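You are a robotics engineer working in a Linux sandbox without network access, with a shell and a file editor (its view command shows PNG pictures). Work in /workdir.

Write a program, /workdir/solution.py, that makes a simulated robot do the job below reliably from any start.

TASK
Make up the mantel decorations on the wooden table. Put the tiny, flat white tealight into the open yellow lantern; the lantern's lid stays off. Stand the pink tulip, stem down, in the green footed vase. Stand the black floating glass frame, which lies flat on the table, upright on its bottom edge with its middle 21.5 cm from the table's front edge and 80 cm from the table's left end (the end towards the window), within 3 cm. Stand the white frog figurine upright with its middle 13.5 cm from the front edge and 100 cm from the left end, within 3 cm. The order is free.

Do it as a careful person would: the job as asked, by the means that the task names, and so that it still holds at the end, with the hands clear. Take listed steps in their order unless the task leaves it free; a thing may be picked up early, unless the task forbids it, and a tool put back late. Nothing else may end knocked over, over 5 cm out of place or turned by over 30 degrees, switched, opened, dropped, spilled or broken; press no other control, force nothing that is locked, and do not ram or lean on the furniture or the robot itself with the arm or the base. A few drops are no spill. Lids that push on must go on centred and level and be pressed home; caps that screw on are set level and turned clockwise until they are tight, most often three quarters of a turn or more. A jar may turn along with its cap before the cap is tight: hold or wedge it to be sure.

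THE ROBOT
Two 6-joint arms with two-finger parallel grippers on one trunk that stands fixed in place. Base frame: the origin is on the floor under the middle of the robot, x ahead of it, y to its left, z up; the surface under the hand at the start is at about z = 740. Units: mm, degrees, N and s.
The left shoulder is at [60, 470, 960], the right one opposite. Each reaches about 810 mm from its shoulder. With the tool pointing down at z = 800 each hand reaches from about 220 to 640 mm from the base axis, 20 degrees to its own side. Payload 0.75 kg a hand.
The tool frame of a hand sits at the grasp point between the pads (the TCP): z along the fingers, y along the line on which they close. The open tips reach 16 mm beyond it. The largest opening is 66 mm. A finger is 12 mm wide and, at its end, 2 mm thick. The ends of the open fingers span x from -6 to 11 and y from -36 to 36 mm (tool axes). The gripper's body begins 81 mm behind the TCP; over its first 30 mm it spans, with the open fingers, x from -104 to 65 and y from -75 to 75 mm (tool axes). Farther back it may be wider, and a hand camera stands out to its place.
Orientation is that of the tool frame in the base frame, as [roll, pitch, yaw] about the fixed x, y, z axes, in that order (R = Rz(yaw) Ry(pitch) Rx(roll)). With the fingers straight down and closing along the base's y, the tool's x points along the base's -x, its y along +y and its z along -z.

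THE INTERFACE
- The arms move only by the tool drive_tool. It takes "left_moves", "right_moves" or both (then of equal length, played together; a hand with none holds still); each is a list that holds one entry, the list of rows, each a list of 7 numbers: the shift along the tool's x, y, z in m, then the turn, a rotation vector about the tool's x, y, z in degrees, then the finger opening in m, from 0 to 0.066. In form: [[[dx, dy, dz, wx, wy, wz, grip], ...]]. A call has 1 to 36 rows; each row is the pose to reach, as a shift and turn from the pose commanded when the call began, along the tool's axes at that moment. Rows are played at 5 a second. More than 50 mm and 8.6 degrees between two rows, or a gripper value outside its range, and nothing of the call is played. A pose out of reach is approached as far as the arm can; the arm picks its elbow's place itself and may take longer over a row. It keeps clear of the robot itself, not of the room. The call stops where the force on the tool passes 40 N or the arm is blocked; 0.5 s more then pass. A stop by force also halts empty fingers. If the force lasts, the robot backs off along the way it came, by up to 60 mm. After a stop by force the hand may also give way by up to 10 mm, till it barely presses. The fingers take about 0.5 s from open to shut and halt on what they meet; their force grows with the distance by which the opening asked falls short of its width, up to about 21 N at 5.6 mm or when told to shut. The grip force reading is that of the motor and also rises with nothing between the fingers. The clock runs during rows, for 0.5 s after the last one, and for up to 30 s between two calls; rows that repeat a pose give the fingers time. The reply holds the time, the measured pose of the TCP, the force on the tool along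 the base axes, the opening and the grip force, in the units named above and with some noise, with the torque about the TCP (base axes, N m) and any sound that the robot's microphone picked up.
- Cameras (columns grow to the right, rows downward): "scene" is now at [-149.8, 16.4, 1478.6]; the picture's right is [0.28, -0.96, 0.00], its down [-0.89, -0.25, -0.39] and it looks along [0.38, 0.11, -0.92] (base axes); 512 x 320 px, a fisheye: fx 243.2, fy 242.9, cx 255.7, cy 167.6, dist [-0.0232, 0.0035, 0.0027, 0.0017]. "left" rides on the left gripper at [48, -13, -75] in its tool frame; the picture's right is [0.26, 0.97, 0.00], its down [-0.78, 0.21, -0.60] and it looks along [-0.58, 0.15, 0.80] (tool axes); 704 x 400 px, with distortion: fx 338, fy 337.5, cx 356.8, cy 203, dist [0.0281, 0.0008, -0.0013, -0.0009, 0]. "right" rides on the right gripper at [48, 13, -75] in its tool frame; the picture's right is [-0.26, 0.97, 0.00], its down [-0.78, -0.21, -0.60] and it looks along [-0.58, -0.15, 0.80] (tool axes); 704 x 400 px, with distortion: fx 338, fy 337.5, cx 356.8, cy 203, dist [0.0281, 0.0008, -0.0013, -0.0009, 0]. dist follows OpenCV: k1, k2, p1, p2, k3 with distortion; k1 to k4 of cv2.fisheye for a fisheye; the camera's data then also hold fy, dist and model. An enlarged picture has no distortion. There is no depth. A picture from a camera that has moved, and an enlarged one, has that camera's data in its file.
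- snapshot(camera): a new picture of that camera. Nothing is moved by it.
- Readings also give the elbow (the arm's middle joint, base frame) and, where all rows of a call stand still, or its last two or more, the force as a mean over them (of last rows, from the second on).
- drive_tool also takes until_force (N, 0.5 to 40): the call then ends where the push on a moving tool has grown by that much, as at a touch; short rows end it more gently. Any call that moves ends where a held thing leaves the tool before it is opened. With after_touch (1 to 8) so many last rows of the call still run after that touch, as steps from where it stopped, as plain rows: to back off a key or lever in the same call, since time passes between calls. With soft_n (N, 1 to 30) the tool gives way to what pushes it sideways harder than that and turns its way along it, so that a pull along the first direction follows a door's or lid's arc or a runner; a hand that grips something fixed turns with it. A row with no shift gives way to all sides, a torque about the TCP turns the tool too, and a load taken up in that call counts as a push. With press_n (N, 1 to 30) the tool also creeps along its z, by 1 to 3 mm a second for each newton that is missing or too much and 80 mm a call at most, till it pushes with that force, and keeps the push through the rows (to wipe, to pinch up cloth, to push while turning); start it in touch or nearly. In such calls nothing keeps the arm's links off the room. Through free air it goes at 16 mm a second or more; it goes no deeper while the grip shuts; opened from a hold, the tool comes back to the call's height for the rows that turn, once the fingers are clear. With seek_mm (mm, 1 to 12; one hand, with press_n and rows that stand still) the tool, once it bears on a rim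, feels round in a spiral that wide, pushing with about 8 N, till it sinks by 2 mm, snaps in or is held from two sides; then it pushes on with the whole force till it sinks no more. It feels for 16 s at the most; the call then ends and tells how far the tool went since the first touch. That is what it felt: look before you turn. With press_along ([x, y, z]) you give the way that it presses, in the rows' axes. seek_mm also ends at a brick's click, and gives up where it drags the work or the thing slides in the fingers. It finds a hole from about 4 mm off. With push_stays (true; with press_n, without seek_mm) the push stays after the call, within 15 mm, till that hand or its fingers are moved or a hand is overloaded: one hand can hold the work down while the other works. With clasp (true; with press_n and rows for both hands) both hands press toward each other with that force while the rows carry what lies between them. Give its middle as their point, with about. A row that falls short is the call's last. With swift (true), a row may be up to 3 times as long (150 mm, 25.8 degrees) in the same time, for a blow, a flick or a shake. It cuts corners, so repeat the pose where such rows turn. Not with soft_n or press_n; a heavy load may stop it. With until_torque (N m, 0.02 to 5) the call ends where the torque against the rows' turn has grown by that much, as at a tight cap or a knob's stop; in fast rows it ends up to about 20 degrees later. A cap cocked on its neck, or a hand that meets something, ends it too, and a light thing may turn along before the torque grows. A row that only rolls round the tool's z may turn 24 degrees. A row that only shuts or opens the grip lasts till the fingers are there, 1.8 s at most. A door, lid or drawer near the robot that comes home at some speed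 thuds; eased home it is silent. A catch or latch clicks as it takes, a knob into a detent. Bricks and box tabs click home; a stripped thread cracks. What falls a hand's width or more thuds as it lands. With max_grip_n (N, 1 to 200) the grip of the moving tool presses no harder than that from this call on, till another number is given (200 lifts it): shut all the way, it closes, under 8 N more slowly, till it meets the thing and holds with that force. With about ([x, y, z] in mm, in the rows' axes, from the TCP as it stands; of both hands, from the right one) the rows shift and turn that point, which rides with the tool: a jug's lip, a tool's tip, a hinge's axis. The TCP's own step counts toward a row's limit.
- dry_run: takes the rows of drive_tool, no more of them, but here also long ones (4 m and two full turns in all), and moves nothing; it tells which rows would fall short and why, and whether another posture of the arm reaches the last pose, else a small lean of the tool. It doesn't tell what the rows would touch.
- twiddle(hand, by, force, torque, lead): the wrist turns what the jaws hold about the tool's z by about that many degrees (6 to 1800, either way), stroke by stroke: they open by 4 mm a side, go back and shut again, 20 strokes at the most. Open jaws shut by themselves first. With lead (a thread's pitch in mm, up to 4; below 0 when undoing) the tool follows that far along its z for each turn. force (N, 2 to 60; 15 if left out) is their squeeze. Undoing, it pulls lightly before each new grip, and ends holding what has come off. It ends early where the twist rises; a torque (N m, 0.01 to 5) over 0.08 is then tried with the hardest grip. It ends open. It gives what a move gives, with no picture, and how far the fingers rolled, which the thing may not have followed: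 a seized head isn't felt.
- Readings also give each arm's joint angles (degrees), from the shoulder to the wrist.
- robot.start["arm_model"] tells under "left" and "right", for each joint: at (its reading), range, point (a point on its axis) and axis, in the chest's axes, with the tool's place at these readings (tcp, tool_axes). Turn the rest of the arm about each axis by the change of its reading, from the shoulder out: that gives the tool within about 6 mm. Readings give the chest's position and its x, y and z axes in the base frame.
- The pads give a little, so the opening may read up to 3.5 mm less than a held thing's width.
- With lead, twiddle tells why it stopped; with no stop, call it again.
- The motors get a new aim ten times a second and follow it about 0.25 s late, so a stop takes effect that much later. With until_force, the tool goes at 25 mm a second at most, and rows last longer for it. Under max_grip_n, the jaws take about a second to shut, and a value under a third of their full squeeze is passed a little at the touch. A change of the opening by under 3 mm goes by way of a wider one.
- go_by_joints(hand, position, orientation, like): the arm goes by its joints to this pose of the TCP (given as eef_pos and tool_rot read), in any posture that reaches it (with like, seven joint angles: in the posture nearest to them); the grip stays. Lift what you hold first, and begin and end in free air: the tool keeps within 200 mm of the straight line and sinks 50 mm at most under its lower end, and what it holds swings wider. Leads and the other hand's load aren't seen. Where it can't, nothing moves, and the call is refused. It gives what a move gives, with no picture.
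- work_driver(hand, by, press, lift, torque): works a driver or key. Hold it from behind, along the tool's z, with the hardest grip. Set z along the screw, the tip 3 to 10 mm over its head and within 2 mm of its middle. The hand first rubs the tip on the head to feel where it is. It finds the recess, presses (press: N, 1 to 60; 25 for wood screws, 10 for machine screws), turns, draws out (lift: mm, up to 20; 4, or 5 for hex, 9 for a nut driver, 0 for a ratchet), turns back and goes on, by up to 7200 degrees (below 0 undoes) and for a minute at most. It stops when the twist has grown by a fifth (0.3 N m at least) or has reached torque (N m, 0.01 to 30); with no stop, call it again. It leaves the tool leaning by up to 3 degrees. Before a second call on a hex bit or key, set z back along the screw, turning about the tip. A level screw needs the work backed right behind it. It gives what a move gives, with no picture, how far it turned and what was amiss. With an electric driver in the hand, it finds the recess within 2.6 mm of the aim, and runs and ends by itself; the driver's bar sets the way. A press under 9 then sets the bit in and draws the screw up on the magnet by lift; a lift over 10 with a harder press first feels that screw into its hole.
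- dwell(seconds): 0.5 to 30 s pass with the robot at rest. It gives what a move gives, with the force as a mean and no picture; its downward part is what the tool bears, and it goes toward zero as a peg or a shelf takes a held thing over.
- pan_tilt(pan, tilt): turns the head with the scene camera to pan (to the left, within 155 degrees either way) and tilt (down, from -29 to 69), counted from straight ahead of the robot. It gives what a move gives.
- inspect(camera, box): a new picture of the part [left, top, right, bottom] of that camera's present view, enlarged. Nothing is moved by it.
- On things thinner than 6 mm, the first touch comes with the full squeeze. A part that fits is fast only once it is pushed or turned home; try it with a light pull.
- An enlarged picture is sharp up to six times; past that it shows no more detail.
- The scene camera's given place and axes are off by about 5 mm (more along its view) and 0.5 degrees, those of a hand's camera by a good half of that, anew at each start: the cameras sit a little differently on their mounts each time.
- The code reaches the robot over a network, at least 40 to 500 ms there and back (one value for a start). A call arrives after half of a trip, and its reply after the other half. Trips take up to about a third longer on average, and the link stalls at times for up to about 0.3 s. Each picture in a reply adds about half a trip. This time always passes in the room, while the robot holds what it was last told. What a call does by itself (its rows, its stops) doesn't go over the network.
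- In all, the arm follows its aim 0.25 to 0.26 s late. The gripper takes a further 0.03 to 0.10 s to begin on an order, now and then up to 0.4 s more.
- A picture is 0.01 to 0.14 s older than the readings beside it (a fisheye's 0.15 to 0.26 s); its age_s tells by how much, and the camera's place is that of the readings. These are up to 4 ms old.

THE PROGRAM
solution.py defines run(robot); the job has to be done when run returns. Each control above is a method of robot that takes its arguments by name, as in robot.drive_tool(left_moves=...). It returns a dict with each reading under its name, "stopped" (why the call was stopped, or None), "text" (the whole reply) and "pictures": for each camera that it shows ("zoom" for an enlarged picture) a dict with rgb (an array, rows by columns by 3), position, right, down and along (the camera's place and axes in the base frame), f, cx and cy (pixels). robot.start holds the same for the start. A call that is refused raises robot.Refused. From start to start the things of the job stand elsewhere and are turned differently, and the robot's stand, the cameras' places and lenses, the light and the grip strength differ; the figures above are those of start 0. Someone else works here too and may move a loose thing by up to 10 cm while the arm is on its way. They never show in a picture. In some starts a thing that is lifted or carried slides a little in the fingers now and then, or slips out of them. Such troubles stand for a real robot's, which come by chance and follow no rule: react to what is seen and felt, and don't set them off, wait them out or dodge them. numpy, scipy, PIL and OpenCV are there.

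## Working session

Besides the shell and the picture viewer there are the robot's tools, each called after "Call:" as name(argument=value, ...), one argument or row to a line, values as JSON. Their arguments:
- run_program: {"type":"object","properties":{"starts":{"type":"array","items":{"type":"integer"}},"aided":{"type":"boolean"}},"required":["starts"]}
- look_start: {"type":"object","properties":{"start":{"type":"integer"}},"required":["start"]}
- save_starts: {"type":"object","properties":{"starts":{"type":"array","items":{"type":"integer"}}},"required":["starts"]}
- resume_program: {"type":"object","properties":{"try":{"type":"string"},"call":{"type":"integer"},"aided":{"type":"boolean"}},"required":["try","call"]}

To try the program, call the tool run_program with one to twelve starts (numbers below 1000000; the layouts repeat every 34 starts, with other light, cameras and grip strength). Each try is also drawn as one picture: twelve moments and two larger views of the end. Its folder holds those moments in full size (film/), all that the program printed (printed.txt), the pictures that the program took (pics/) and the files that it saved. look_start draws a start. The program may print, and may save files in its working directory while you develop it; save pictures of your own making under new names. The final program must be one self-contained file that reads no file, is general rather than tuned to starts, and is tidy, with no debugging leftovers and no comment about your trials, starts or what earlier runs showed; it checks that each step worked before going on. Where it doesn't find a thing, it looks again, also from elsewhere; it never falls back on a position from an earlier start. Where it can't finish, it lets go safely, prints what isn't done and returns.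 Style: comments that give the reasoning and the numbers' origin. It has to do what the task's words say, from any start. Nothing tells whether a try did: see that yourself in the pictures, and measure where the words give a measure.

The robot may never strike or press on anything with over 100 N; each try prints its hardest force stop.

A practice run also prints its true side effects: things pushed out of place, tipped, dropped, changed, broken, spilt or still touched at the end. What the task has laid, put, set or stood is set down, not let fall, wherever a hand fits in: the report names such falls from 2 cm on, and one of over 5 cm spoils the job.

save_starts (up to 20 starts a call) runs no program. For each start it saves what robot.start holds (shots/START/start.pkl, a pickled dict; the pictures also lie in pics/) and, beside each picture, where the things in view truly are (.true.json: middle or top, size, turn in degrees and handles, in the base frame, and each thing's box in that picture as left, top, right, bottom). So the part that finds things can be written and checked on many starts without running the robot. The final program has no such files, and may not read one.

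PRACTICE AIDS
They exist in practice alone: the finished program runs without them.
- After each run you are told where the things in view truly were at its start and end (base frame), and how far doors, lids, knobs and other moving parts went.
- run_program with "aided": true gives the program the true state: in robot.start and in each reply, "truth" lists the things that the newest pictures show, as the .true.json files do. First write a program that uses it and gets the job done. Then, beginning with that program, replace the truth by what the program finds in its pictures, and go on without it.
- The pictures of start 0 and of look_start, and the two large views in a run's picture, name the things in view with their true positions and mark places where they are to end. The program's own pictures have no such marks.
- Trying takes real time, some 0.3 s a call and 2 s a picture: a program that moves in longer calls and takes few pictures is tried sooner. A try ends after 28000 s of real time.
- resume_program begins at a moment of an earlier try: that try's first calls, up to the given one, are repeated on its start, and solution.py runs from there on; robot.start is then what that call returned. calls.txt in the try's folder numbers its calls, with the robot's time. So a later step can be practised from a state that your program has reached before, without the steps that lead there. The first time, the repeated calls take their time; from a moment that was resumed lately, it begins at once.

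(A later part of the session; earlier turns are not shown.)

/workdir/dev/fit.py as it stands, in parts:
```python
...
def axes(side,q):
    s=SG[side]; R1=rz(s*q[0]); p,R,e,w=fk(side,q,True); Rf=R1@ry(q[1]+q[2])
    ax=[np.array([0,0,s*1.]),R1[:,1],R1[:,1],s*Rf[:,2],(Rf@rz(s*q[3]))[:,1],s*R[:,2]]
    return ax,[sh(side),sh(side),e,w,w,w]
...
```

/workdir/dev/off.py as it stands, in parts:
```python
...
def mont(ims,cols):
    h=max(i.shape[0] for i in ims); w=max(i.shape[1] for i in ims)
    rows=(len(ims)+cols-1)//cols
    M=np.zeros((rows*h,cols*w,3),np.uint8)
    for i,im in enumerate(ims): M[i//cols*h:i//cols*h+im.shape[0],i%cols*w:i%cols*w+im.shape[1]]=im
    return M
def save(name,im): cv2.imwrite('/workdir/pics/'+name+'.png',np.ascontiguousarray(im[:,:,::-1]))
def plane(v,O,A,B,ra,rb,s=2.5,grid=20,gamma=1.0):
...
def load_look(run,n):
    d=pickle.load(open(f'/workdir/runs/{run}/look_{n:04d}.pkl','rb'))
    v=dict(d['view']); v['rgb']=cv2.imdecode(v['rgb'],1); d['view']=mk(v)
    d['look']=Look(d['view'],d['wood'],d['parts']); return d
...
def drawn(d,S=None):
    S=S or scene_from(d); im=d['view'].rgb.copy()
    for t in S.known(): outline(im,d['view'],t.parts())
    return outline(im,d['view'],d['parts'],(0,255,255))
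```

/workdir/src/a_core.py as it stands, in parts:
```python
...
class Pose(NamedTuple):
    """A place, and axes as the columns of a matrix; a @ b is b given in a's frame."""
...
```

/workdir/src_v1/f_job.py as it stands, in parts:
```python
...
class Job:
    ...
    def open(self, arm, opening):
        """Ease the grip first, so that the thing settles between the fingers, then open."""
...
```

```bash
cd /workdir && cat runs/057_start243/log.txt | cut -c1-200 | head -70; cat runs/057_start243/printed.txt; cat > /tmp/v.py <<'E'
exec(open('/workdir/dev/off.py').read())
ims=[]
for n in (13,20,42,64):
    d=load_look('057_start243',n); im=drawn(d); print(n,d['cam'],im.shape)
    ims.append(im)
save('v1',mont(ims,2))
E
python /tmp/v.py
```

```text
  480 #3  table [205.6 794.4] -0.00 true [205. 800.]
  480 #13     upd frog seen err [199.6 197.2] moved 0 yaw -147
  480 #14  frog_done  -> False (6s)
  514 #20        upd lantern seen err [-0.3  1.4] moved 4 yaw 0
  514 #20        upd frog seen err [-15.4   8.5] moved 286 yaw -134
  514 #23        upd lantern seen err [0.3 1.1] moved 1 yaw 0
  514 #23        upd frog seen err [-15.7   7.9] moved 1 yaw -133
  514 #23    come_in frog gap 18 tilt 15 n12 q[32, 47, 64, 2, 54, 82] miss [ -3.8   1.2 191.5] F [-20.4  13.5  -7.4] -> False (13s)
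  514 #24       upd frog seen err [-15.4   8.4] moved 1 yaw -134
  514 #24   take TROUBLE the frog has tipped over
  514 #24  put_frog TROUBLE the frog has tipped over
  524 #35      upd frog seen err [-16.5   7.8] moved 1 yaw -135
  524 #35  recover  -> None (20s)
  524 #36      upd frog seen err [-15.3   8.3] moved 1 yaw -134
  524 #36  frog_done  -> False (4s)
  524 #37       upd frog seen err [-15.3   8.3] moved 0 yaw -134
  541 #42        upd frog seen err [206.4 214.6] moved 271 yaw 171
  541 #45        upd frog seen err [206.5 215. ] moved 2 yaw 171
  541 #45    come_in frog gap 18 tilt 30 n14 q[60, 31, 100, -40, 35, -102] miss [-38.3  -5.5 199. ] F [ -4.2 -11.2  -3.3] -> False (14s)
  541 #46       upd frog seen err [206.  214.6] moved 1 yaw 170
  541 #46   take TROUBLE the frog has tipped over
  541 #46  put_frog TROUBLE the frog has tipped over
  554 #57      upd frog seen err [205.5 215.3] moved 1 yaw 171
  554 #57  recover  -> None (21s)
  554 #58      upd frog seen err [205.6 215.7] moved 1 yaw 171
  554 #58  frog_done  -> False (3s)
  554 #59       upd frog seen err [205.7 215.8] moved 1 yaw 172
  567 #64        upd lantern seen err [-0.   0.9] moved 4 yaw 0
  567 #64        upd frog seen err [192.4 210.6] moved 98 yaw -155
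  567 #67        upd lantern seen err [-0.3  0.9] moved 0 yaw 0
  567 #67        upd frog seen err [193.6 211.2] moved 1 yaw -155
  567 #67    come_in frog gap 18 tilt 15 n15 q[26, 58, 52, 15, 64, -67] miss [-25.4  -0.2 241.4] F [-21.1   9.9  -7.9] -> False (18s)
  567 #68       upd frog seen err [192.9 209.8] moved 1 yaw -154
  567 #68   take TROUBLE the frog has tipped over
  567 #68  put_frog TROUBLE the frog has tipped over
  581 #79      upd frog seen err [192.8 209.9] moved 1 yaw -154
  581 #79  recover  -> None (19s)
  581 #80      upd frog seen err [192.1 210. ] moved 1 yaw -152
  581 #80  frog_done  -> False (3s)
  581 #81       upd frog seen err [192.1 210. ] moved 0 yaw -152
  609 #86        upd lantern seen err [-0.3  1.1] moved 4 yaw 0
  609 #86        upd frog seen err [192.7 209.7] moved 1 yaw -153
  612 #87        follow miss left [-0.4  0.4 -0.5  0.4  0.2 -0.2] F [-22.   15.1  -6.4] q [ 34.  38.  52. -13.  75.  64.]
  614 #88        follow miss left [ 0.2 -0.1  0.1  0.  -0.2  0. ] F [ 24.6 -17.7   4.6] q [ 35.  37.  53. -14.  75.  64.]
  615 #92        upd lantern seen err [0.3 1.3] moved 1 yaw 0
  615 #92        upd frog seen err [193.7 209.5] moved 2 yaw -156
  618 #93        follow miss left [-0.   0.3 -0.2  0.3  0.4 -0.1] F [-23.5  16.2  -3.6] q [ 35.  44.  52. -13.  76.  63.]
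  620 #94        follow miss left [-0.  -0.1 -0.2  0.1 -0.   0.1] F [ 24.6 -17.3   0.3] q [ 35.  44.  52. -13.  76.  64.]
  622 #99        upd lantern seen err [0.5 1.1] moved 0 yaw 0
  622 #99        upd frog seen err [195.1 208.6] moved 2 yaw -158
  627 #104        upd lantern seen err [0.4 1.1] moved 0 yaw 0
  627 #104        upd frog seen err [212.2 211.7] moved 93 yaw 161
  627 #107        upd lantern seen err [0.4 1.1] moved 0 yaw 0
  627 #107        upd frog seen err [212.3 211.5] moved 1 yaw 163
  627 #107    come_in frog gap 18 tilt 15 n12 q[34, 50, 59, -15, 64, 66] miss [-0.1 -6.1 48.1] F [-10.7   6.9   1.1] -> False (43s)
  627 #108       upd frog seen err [209.5 214. ] moved 4 yaw 165
  627 #108   take TROUBLE the frog has tipped over
  627 #108  put_frog TROUBLE the frog has tipped over
  640 #120      upd lantern seen err [-3.  -1.4] moved 4 yaw 0
  640 #120      upd frog seen err [207.4 214. ] moved 3 yaw 165
  640 #120  recover  -> None (24s)
  640 #121      upd frog seen err [207.9 214.9] moved 3 yaw 165
  640 #121  frog_done  -> False (4s)
  640 #122  frame_done  -> True (3s)
  640 #122  real 317
Putting the frog at its place: the frog has tipped over.
Putting the frog at its place: the frog has tipped over.
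Putting the frog at its place: the frog has tipped over.
Putting the frog at its place: the frog has tipped over.
Not done: putting the tealight into the lantern; the tulip into the vase; the frog at its place.
13 scene (720, 1900, 3)
20 scene (512, 512, 3)
42 scene (512, 512, 3)
64 scene (512, 512, 3)
```

```bash
cd /workdir && cat src/a_core.py | sed -n 1,420p
```

```text
"""Make up the mantel decorations: tealight into the lantern, tulip into the vase, frame and frog upright.

The hands lie degrees from where they are read, so arms and cameras are first calibrated on the
table's wood grain. The things are then found by fitting their outlines to colours, and every move
is planned with them as obstacles. Things may be moved or may slip at any time: a hand looks again
before it closes in, and each step is checked by sight and done again where the check fails.

Units are mm and degrees, in the robot's base frame unless a comment says otherwise.
"""

from contextlib import suppress
from itertools import product
from typing import NamedTuple

import cv2
import numpy as np
from scipy.optimize import least_squares, minimize
from scipy.spatial.transform import Rotation

TABLE_Z = 740.0                   # height of the table top, from the robot's description
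UP = np.array([0.0, 0.0, 1.0])
DOWN = np.diag([-1.0, 1.0, -1.0])  # tool axes with the fingers down, closing along y
WIDE = 66.0                       # largest opening
FULL_SQUEEZE = 200                # as max_grip_n: no limit


class Trouble(Exception):
    """A step did not work out; the caller looks again and retries or gives up."""


# ---------------------------------------------------------------- geometry

def rot_x(deg):
    c, s = np.cos(np.radians(deg)), np.sin(np.radians(deg))
    return np.array([[1, 0, 0], [0, c, -s], [0, s, c]])


def rot_y(deg):
    c, s = np.cos(np.radians(deg)), np.sin(np.radians(deg))
    return np.array([[c, 0, s], [0, 1, 0], [-s, 0, c]])


def rot_z(deg):
    c, s = np.cos(np.radians(deg)), np.sin(np.radians(deg))
    return np.array([[c, -s, 0], [s, c, 0], [0, 0, 1]])


def turn(vector):
    """Rotation matrix of a rotation vector in degrees."""
    return cv2.Rodrigues(np.radians(np.asarray(vector, float)))[0]


def turn_vector(matrix):
    return Rotation.from_matrix(matrix).as_rotvec(degrees=True)


def norm(v):
    return float(np.linalg.norm(v))


def unit(v):
    return np.asarray(v, float) / (norm(v) + 1e-12)


def heading(v):
    return float(np.degrees(np.arctan2(v[1], v[0])))


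def angle_between(a, b):
    return float(np.degrees(np.arccos(np.clip(unit(a) @ unit(b), -1, 1))))


def at_height(xy, z):
    return np.array([xy[0], xy[1], z], float)


class Pose(NamedTuple):
    """A place, and axes as the columns of a matrix; a @ b is b given in a's frame."""

    position: np.ndarray
    axes: np.ndarray = np.eye(3)

    def __matmul__(self, other):
        return Pose(self.apply(other.position), self.axes @ other.axes)

    def apply(self, points):
        return np.asarray(points, float) @ self.axes.T + self.position

    def local(self, points):
        return (np.asarray(points, float) - self.position) @ self.axes

    def inverse(self):
        return Pose(self.local(np.zeros(3)), self.axes.T)

    def shifted(self, shift):
        return Pose(self.position + np.asarray(shift, float), self.axes)

    def turned(self, matrix, about=None):
        about = self.position if about is None else about
        return Pose(about + matrix @ (self.position - about), matrix @ self.axes)


def lengths(vectors):
    return np.sqrt(np.einsum("ij,ij->i", vectors, vectors))


def to_segments(points, starts, ends):
    """For each segment (rows) and point: the distance, and how far along (0 to 1) the nearest spot is."""
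    way = ends - starts
    span = (way ** 2).sum(1, keepdims=True) + 1e-9
    onto = way @ points.T - (way * starts).sum(1, keepdims=True)
    along = np.clip(onto / span, 0, 1)
    square = lengths(points) ** 2 - 2 * starts @ points.T + (starts ** 2).sum(1, keepdims=True)
    return np.sqrt(np.abs(square + along * (along * span - 2 * onto))), along


def to_box(points, low, high):
    return lengths(np.maximum(0, np.maximum(low - points, points - high)))


# -------------------------------------------------------------- kinematics

# Link lengths and joint ranges are those of robot.start["arm_model"], without its locked
# third joint. The left arm is the mirror image of the right one.
UPPER_ARM = np.array([59.55, 0.0, 300.0])
FOREARM = 300.0
HAND = 199.7
JOINT_RANGE = np.array([[-175, 175], [-104, 70], [2, 178], [-175, 175], [-105, 126], [-175, 175.0]])
MIRROR = {"left": -1, "right": 1}
PARK = np.array([0.0, -45, 110, 0, 113, 0])  # hand high beside the head camera's view of the table


def shoulder(side):
    return np.array([60.0, -470.0 * MIRROR[side], 960.0])


def chain(side, q):
    """Elbow, wrist, TCP and tool axes at the six joint angles q."""
    s = MIRROR[side]
    axes = rot_z(s * q[0]) @ rot_y(q[1])
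    elbow = shoulder(side) + axes @ UPPER_ARM
    axes = axes @ rot_y(q[2])
    wrist = elbow + axes[:, 2] * FOREARM
    axes = axes @ rot_z(s * q[3]) @ rot_y(q[4]) @ rot_z(s * q[5])
    return elbow, wrist, wrist + axes[:, 2] * HAND, axes


def forward(side, q):
    return chain(side, q)[2:]


def inverse(side, tcp, axes, like):
    """Joint angles (elbow up, wrist nearest to `like`) for a pose, or None.

    Seven degrees are kept from each stop, for the joints' zero errors and friction, and the
    elbow stays bent by 14 degrees, where the arm still follows a straight line well.
    """
    s = MIRROR[side]
    wrist = tcp - axes[:, 2] * HAND - shoulder(side)
    upper = norm(UPPER_ARM)
    cosine = (wrist @ wrist - upper ** 2 - FOREARM ** 2) / (2 * upper * FOREARM)
    if not -1 < cosine < np.cos(np.radians(14)):
        return None
    bend = np.arccos(cosine)
    kink = np.degrees(np.arctan2(UPPER_ARM[0], UPPER_ARM[2]))
    lean = np.degrees(np.arctan2(np.hypot(wrist[0], wrist[1]), wrist[2])
                      - np.arctan2(FOREARM * np.sin(bend), upper + FOREARM * np.cos(bend)))
    m = (rot_z(heading(wrist)) @ rot_y(lean + np.degrees(bend))).T @ axes
    found = []
    for flip in (1, -1):
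        q = np.array([s * heading(wrist), lean - kink, np.degrees(bend) + kink,
                      s * heading(flip * m[:2, 2]),
                      flip * np.degrees(np.arccos(np.clip(m[2, 2], -1, 1))),
                      s * heading([-flip * m[2, 0], flip * m[2, 1]])])
        if np.all(q > JOINT_RANGE[:, 0] + 7) and np.all(q < JOINT_RANGE[:, 1] - 7):
            found.append(q)
    return min(found, key=lambda q: np.abs(q - like).sum()) if found else None


def straight(side, q, tcp, axes, step=15.0):
    """Joint path along a straight line from the joint angles q to a pose, or None."""
    tcp0, axes0 = forward(side, q)
    swing = turn_vector(axes0.T @ axes)
    count = int(max(norm(tcp - tcp0) / step, norm(swing) / 4)) + 1
    path = []
    for t in np.arange(1, count + 1) / count:
        nxt = inverse(side, tcp0 + t * (tcp - tcp0), axes0 @ turn(t * swing), q)
        if nxt is None or np.abs(nxt - q).max() > 25:   # out of reach, or the wrist would flip
            return None
        q = nxt
        path.append(q)
    return path


def joint_line(q0, q1, step=3.0):
    count = int(np.abs(q1 - q0).max() / step) + 1
    return [q0 + (q1 - q0) * t for t in np.arange(1, count + 1) / count]


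def joint_lag(side, q):
    """Sag and friction of the soft joints in degrees: a joint rests at command + sag -+ friction.

    The figures were fitted to the readings after to-and-fro moves of each joint. Only the
    shoulder's depend much on posture, through the torque of the arm's weight (N m).
    """
    elbow, wrist, tcp, _ = chain(side, q)
    out = rot_z(MIRROR[side] * q[0])[:, 0]
    lever = (np.array([elbow, wrist, tcp]) - shoulder(side)) @ out / 1000
    torque = lever @ [8.2, 8.0, 3.5]
    sag = np.array([0, 0.2 + 0.155 * torque, 0.5, 0, 0, 0])
    friction = np.array([0.22, 0.52 + 0.095 * abs(torque), 0.48, 0.22, 0.3, 0.2])
    return sag, friction


class Arm:
    """One arm, driven in true joint angles: the readings plus the calibrated zero errors."""

    def __init__(self, robot, side):
        self.robot, self.side = robot, side
        self.zero = np.zeros(6)    # true minus read joint angles
        self.mount = np.zeros(6)   # the hand camera's shift and turn on its mount, in tool axes
        self.drift = np.zeros(6)   # sag beyond joint_lag, learnt on the way; a load shows here
        self.grip = WIDE
        self.squeeze = FULL_SQUEEZE
        self.command = None        # the joint command that the next rows count from
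        self.trail = []            # true joint angles passed since the last grasp
        self.balks = []            # and those at which the arm was stopped or held back
        self._read(robot.start)

    def _read(self, reply):
        self.read = np.delete(np.array(reply[self.side + "_joint angles"], float), 2)
        self.width = float(reply[self.side + "_width"])

    @property
    def q(self):
        return self.read + self.zero

    @property
    def tcp(self):
        return forward(self.side, self.q)[0]

    @property
    def pose(self):
        return Pose(*forward(self.side, self.q))

    def anchor(self, q=None):
        """Make the command known, at the start and after a stop, by sending the arm where it is.

        With true joint angles q, the arm goes there by its joints instead.
        """
        read = self.read if q is None else q - self.zero
        self.command = read - joint_lag(self.side, read)[0] - self.drift
        tcp, axes = forward(self.side, self.command)
        try:
            self._read(self.robot.go_by_joints(
                hand=self.side, position=tcp.tolist(),
                orientation=Rotation.from_matrix(axes).as_euler("xyz", degrees=True).tolist(),
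                like=np.insert(self.command, 2, 0).tolist()))
        except self.robot.Refused:
            pass   # the estimate is within the joints' friction, and `drift` takes up the rest

    def _play(self, commands, **options):
        """Send joint commands as rows of drive_tool; return why it stopped early, or None."""
        aims, commands = [self.command, *commands], []
        for a, b in zip(aims, aims[1:]):   # a row may take 50 mm and 8.6 degrees
            step = Pose(*forward(self.side, a)).inverse() @ Pose(*forward(self.side, b))
            count = int(max(norm(step.position) / 42, norm(turn_vector(step.axes)) / 7.5)) + 1
            commands += [a + (b - a) * t for t in np.arange(1, count + 1) / count]
        for first in range(0, len(commands), 36):
            part = commands[first:first + 36]
            tcp0, axes0 = forward(self.side, self.command)
            rows = []
            for q in part:
                tcp, axes = forward(self.side, q)
                rows.append([*(axes0.T @ (tcp - tcp0) / 1000).tolist(),
                             *turn_vector(axes0.T @ axes).tolist(), self.grip / 1000])
            try:
                reply = self.robot.drive_tool(**{self.side + "_moves": [rows]}, **options)
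            except self.robot.Refused as refusal:
                raise Trouble(f"a move of the {self.side} arm was refused: {refusal}") from None
            self._read(reply)
            self.command = part[-1]
            if reply["stopped"]:
                self.anchor()
                return reply["stopped"]
        return None

    def follow(self, path, speed=150.0, learn=True):
        """Run through true joint angles at about `speed` mm/s, leading each joint by its lag."""
        knots = np.array([self.q, *path]) - self.zero
        poses = [forward(self.side, q) for q in knots]
        # A row lasts 0.2 s. Turns count 5 mm a degree, and 30 mm a row (so 6 degrees) leaves
        # room under drive_tool's limits for the lead.
        spans = [max(norm(b[0] - a[0]), 5 * norm(turn_vector(a[1].T @ b[1])), 4 * np.abs(d).max(), 1e-6)
                 for a, b, d in zip(poses, poses[1:], np.diff(knots, axis=0))]
        length = np.r_[0, np.cumsum(spans)]
        stride = min(0.2 * speed, 30.0)
        marks = np.linspace(0, length[-1], int(length[-1] / stride) + 2)
        if length[-1] > 2 * stride > 20:   # ease in and out
            marks = np.sort(np.r_[marks, 0.3 * marks[1], marks[-1] - 0.3 * marks[1]])
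        points = np.array([np.interp(marks, length, knots[:, j]) for j in range(6)]).T
        commands, way, held = [], np.zeros(6), points[0].copy()
        for q in points[1:]:
            moving = np.abs(q - held) > 0.08   # about one step of the joints' encoders
            way[moving] = np.sign(q - held)[moving]
            held[moving] = q[moving]
            sag, friction = joint_lag(self.side, q)
            commands.append(q - sag - self.drift + way * friction)
        stopped = self._play(commands + commands[-1:])
        if stopped or norm(self.tcp - forward(self.side, path[-1])[0]) > 22:   # twice the worst sag
            self.trail += path[:int(np.argmin([norm(q - self.q) for q in path]))]
            self.balks.append(self.q)
            if not stopped:
                self.anchor()
            raise Trouble(f"the {self.side} arm " + (f"was stopped: {stopped}" if stopped else "fell short of its aim"))
        self.trail += path
        miss = self.read - points[-1]
        if learn and np.abs(miss).max() < 3:   # more is no sag: a contact, or another posture
            self.drift = np.clip(self.drift + 0.6 * np.abs(way) * miss, -2, 2)

    def move(self, pose, speed=150.0, within=None, learn=True):
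        """Go straight to a pose; with `within` (mm), correct until the TCP is that near."""
        for _ in range(3 if within else 1):
            if within and norm(self.tcp - pose.position) <= within:
                return
            path = straight(self.side, self.q, *pose)
            if path is None:
                raise Trouble(f"the {self.side} arm cannot reach {np.round(pose.position)}")
            self.follow(path, speed, learn)

    def lower(self, pose):
        """Go down to a pose, or till something in the way bears the hand.

        Friction can hold a loaded arm back by a centimetre, so the aim goes on in steps of 4 mm
        for as long as the TCP is too high and still follows, within 16 mm: each presses with 1 to 2 N.
        """
        height = np.inf
        for beyond in (0, 4, 8, 12):
            self.move(pose.shifted(-beyond * UP), 25, learn=False)
            if not 1.5 < self.tcp[2] - pose.position[2] < 16 - beyond or self.tcp[2] > height - 1.2:
                return
            height = self.tcp[2]

    def relax(self):
        """Neither press nor bear a load any more, so that the hand stays put when it opens."""
        self.drift = np.zeros(6)
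        self.follow([self.q], learn=False)

    def set_grip(self, opening, squeeze=FULL_SQUEEZE):
        """Tell the fingers an opening in mm, and a force in N not to pass; return the width they stop at."""
        options = {"max_grip_n": squeeze} if squeeze != self.squeeze else {}
        self.grip, self.squeeze = float(np.clip(opening, 0, WIDE)), squeeze
        self._play([self.command] * (2 if squeeze == FULL_SQUEEZE else 8), **options)
        return self.width

    def rest(self, seconds=0.5):
        self._read(self.robot.dwell(seconds=seconds))


# ----------------------------------------------------------------- cameras

class View:
    """A picture with its camera's place; `axes` has the rows right, down and along."""

    def __init__(self, picture):
        self.rgb = np.asarray(picture["rgb"])
        self.position = np.array(picture["position"], float)
        self.axes = np.array([picture["right"], picture["down"], picture["along"]], float)
        self.focal = np.array([picture["f"], picture.get("fy", picture["f"])], float)
        self.centre = np.array([picture["cx"], picture["cy"]], float)
        self.dist = picture.get("dist")
        self.fisheye = picture.get("model") == "fisheye"
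        self.given = self.position, self.axes

    def _lens(self, xy):
        if self.dist is None:
            return xy
        k, r2 = self.dist, (xy ** 2).sum(1, keepdims=True)
        if self.fisheye:
            r = np.sqrt(r2) + 1e-9
            t = np.arctan(r)
            return xy / r * t * (1 + k[0] * t ** 2 + k[1] * t ** 4 + k[2] * t ** 6 + k[3] * t ** 8)
        skew = np.array([k[3], k[2]])
        return xy * (1 + k[0] * r2 + k[1] * r2 ** 2 + k[4] * r2 ** 3 + 2 * (xy @ skew)[:, None]) + r2 * skew

    def depth(self, points):
        return (np.atleast_2d(points) - self.position) @ self.axes[2]

    def pixels(self, points):
        local = (np.atleast_2d(points) - self.position) @ self.axes.T
        xy = np.clip(local[:, :2] / np.maximum(local[:, 2:], 1.0), -4, 4)
        return self._lens(xy) * self.focal + self.centre

    def rays(self, pixels):
        seen = (np.atleast_2d(pixels) - self.centre) / self.focal
        xy = seen.copy()
        for _ in range(6):
            xy += seen - self._lens(xy)
        return np.c_[xy, np.ones(len(xy))] @ self.axes

    def on_level(self, pixels, z):
        return hit_level(self.position, self.rays(pixels), z)

    def shows(self, points, margin=2):
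        uv = self.pixels(points)
        size = np.array(self.rgb.shape[1::-1])
        return np.all((uv >= margin) & (uv <= size - 1 - margin), axis=1) & (self.depth(points) > 10)


def hit_level(origin, rays, z):
    return origin + rays * ((z - origin[2]) / rays[:, 2])[:, None]


def sample(image, pixels):
    """Bilinear values of an image at pixels of shape (rows, columns, 2)."""
    return cv2.remap(image, pixels.astype(np.float32), None, cv2.INTER_LINEAR)


def place_hand_view(view, side, read, zero, mount):
    """True place and axes of a hand camera that was read at the joint angles `read`."""
```

View /workdir/pics/v1.png

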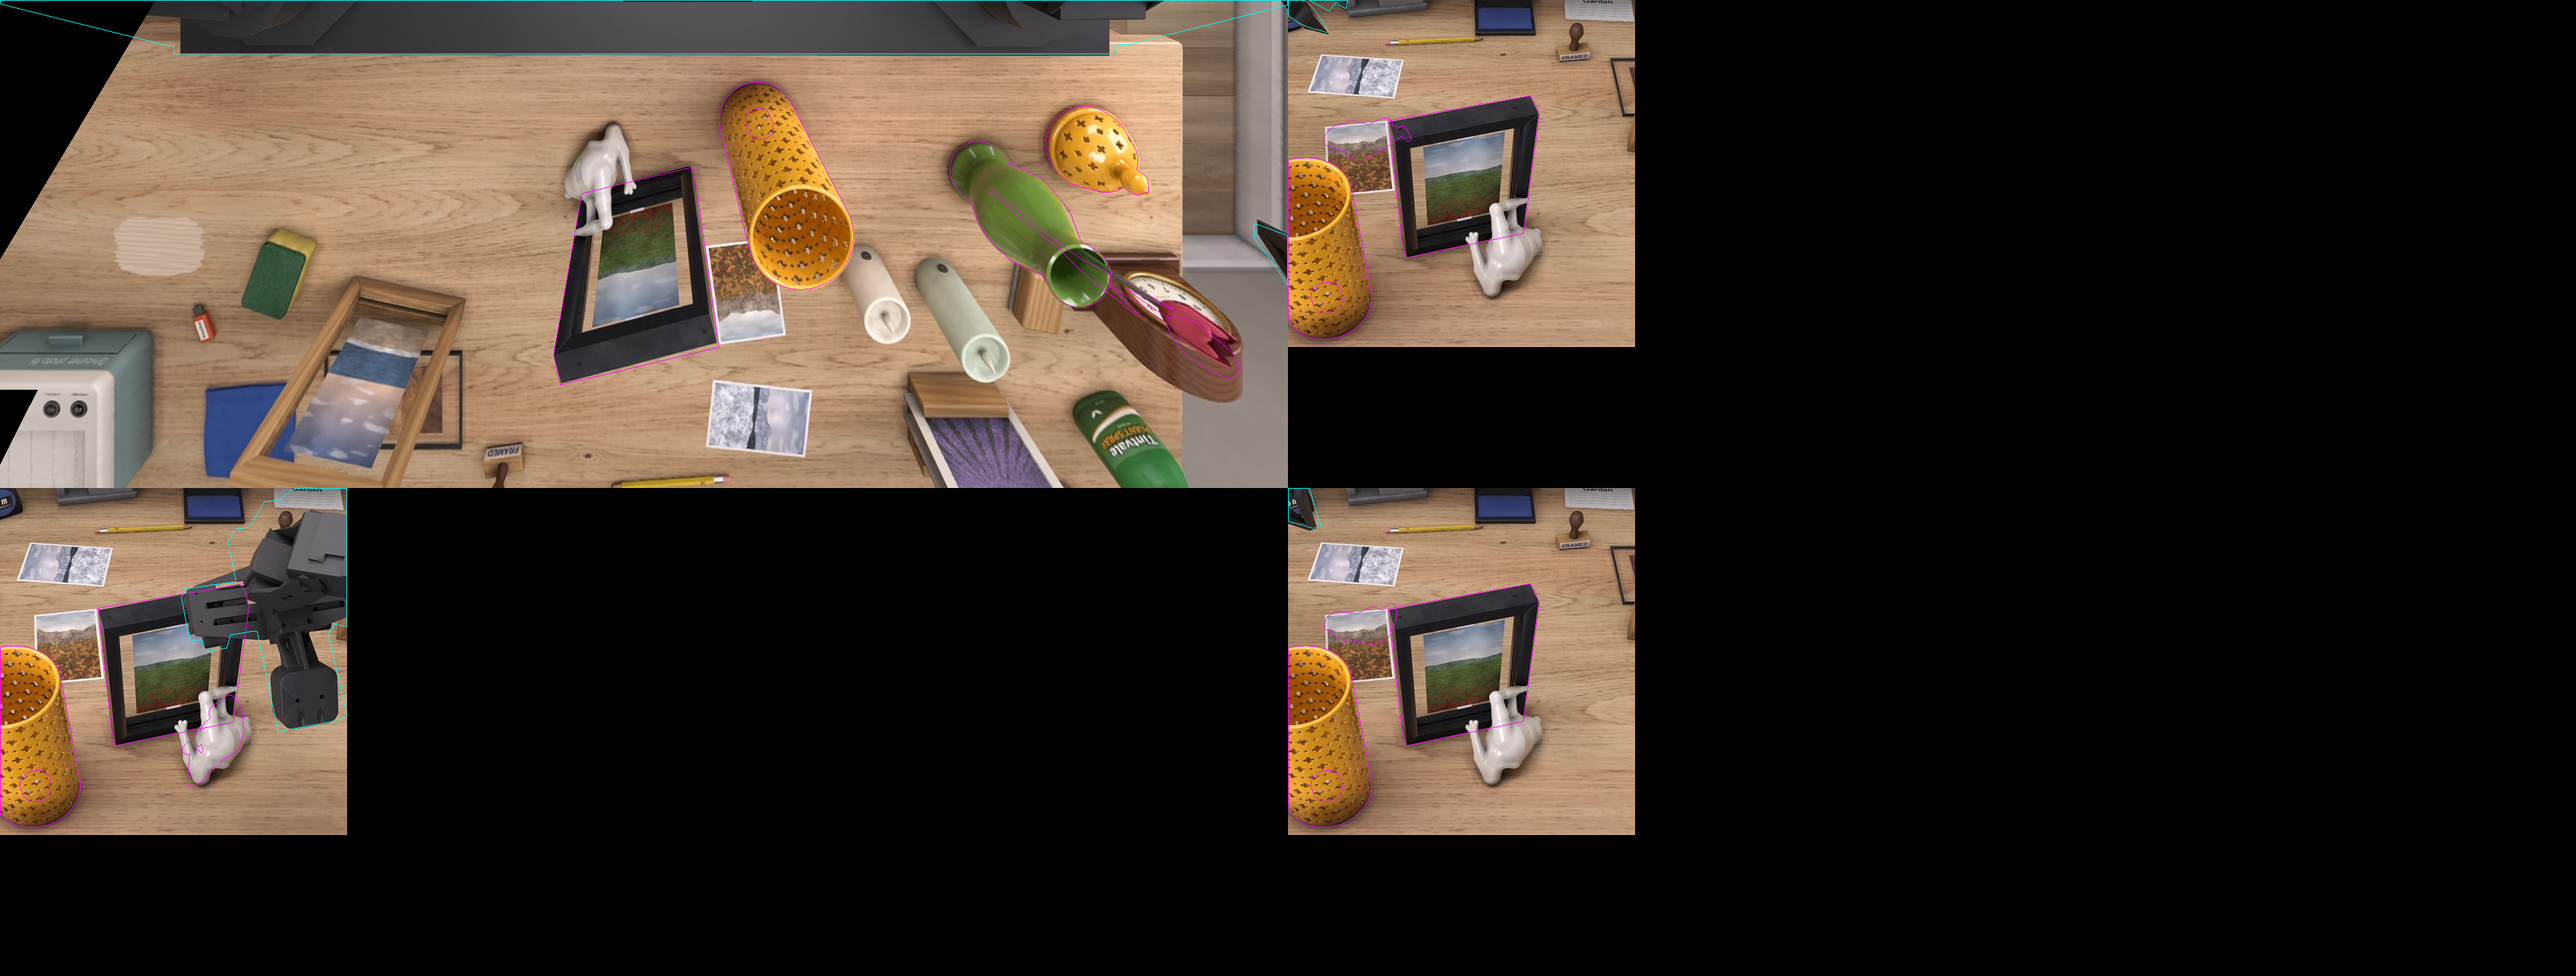

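```bash
cd /workdir && cat > /tmp/p.py <<'E'
import json,glob,numpy as np,collections
D=collections.defaultdict(list)
for s in range(34):
    T={}
    for f in glob.glob(f'/workdir/shots/{s}/pics/*.true.json'):
        j=json.load(open(f)); 
        for t in (j if isinstance(j,list) else j['things']): T[t['name']]=t
    if 'framing table' not in T: print(s,'none'); continue
    tx,ty=T['framing table']['top'][:2]
    for n,t in T.items():
        if 'centre' in t: D[n].append([t['centre'][0]-(tx-320),(ty+900)-t['centre'][1],t.get('yaw',0),*t['size']])
for n,v in D.items():
    v=np.array(v); print('%-28s n%2d'%(n,len(v)),'depth',v[:,0].min(),v[:,0].max(),'left',v[:,1].min(),v[:,1].max(),'yaw',v[:,2].min(),v[:,2].max(),'size',v[0,3:])
E
python /tmp/p.py
```

```text
tealight                     n34 depth 16.0 171.0 left 307.0 592.0 yaw -173.0 176.0 size [38. 38. 17.]
ceramic lantern              n34 depth 84.0 224.0 left 586.0 643.0 yaw -176.0 172.0 size [112. 111. 215.]
silk tulip                   n34 depth 161.0 161.0 left 491.0 491.0 yaw -90.0 -90.0 size [ 45.  32. 262.]
footed vase                  n34 depth 50.0 221.0 left 296.0 387.0 yaw -175.0 177.0 size [107. 105. 176.]
floating frame               n34 depth 149.0 375.0 left 930.0 1150.0 yaw 78.0 90.0 size [167.  31. 228.]
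frog figurine                n34 depth 34.0 260.0 left 1089.0 1259.0 yaw -90.0 -90.0 size [124.  69.  99.]
glazed poppy photo           n25 depth 148.0 148.0 left 930.0 930.0 yaw 90.0 90.0 size [142.   2. 203.]
floating frame pane          n25 depth 148.0 148.0 left 930.0 930.0 yaw 90.0 90.0 size [142.   2. 203.]
top rail                     n15 depth 252.0 375.0 left 930.0 1150.0 yaw 78.0 90.0 size [166.  31.  21.]
glazed beach photo           n 4 depth 375.0 375.0 left 1150.0 1150.0 yaw 78.0 78.0 size [142.   4. 203.]
flameless candle             n 1 depth 345.0 345.0 left 370.0 370.0 yaw -90.0 -90.0 size [ 62.  62. 132.]
```

```bash
cd /workdir && ls dev; cat dev/all34.py; ls runs/*/look_*.pkl | awk -F/ '{print $2}' | sort | uniq -c | awk '{printf "%s:%s ",$2,$1}' | fold -w 220 | head -30; df -h /workdir | tail -1
```

```text
all34.py
carve.py
col.py
common.py
ed.py
expo.py
fit.py
fl.py
force_putback.py
fr.py
frog_occ.npy
frogfit.py
frogfit2.py
heldfit.py
lib0.py
mc.py
mcfrog.py
off.py
plan_all.py
plan_frog.py
probe.py
reg.py
reg2.py
rests.py
resume.py
sights.py
t1.py
t2.py
t3.py
t4.py
t5.py
t6.py
tables.py
wrap.py
import sys
a=sys.argv[1:]; sys.argv=sys.argv[:1]
exec(open('/workdir/dev/mc.py').read())
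for s in (range(int(a[0]),int(a[1])) if a[0]!='-' else map(int,a[1:])):
    S=scene_of(s); out=[f'L{s}']; t=time.time()
    try: whole(S,out)
    except Trouble as e: out.append('TROUBLE '+str(e)[:30])
    print(*out,'(%.0fs)'%(time.time()-t),flush=True)
013_start0:78 013_start3:17 016_start102:47 016_start103:72 016_start104:25 016_start105:1 016_start112:1 016_start121:45 016_start128:130 016_start134:1 018_start103:3 019_start103:63 019_start104:188 019_start105:206 0
19_start128:141 020_start104:100 020_start105:89 020_start106:58 020_start107:63 020_start108:52 020_start109:55 020_start110:55 020_start128:63 022_start104:67 022_start111:70 022_start113:52 022_start114:95 022_start11
5:52 022_start116:88 022_start117:57 022_start118:58 023_start114:1 024_start114:1 025_start104:1 026_start114:37 027_start116:58 028_start114:37 029_start116:23 030_start114:67 031_start117:14 032_start117:12 033_start1
17:20 034_start114:17 035_start119:64 035_start120:60 035_start122:116 035_start123:59 035_start124:54 035_start125:52 035_start126:61 035_start127:57 036_start122:1 037_start122:57 037_start129:54 037_start130:54 037_st
art131:65 037_start132:63 037_start133:56 037_start135:54 037_start136:57 037_start148:60 037_start150:54 038_start201:59 038_start202:66 038_start203:54 038_start204:57 038_start205:52 038_start206:121 038_start207:70 0
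38_start208:60 038_start209:57 038_start210:54 038_start211:61 038_start212:54 039_start202:85 039_start206:76 039_start213:70 040_start214:65 040_start215:59 040_start216:56 040_start217:56 040_start218:56 040_start219:
74 040_start220:68 040_start221:60 040_start222:65 040_start223:56 040_start224:58 040_start225:62 041_start217:39 041_start220:88 042_start217:77 042_start219:77 044_start227:59 044_start228:56 044_start233:59 044_start
235:60 051_start233:81 052_start228:91 053_start227:97 054_start235:91 056_start243:103 057_start243:42 /dev/vda        252G  5.5G   76G   7% /
```

```bash
cd /workdir && cat > /tmp/v.py <<'E'
exec(open('/workdir/dev/off.py').read())
ims=[]
for run in ['040_start%d'%s for s in range(214,226)]:
    fs=sorted(glob.glob(f'/workdir/runs/{run}/look_*.pkl'))
    for f in fs:
        d=load_look(run,int(f[-8:-4]))
        if d['view'].rgb.shape[1]>1500 and d['table']: break
    T=Pose(*d['table'])
    ims.append(plane(d['view'],T.position,-T.axes[:,1],T.axes[:,0],(480,880),(220,560),s=1.2,grid=40))
save('v1',mont(ims,4))
E
python /tmp/v.py
```

```text
(no output)
```

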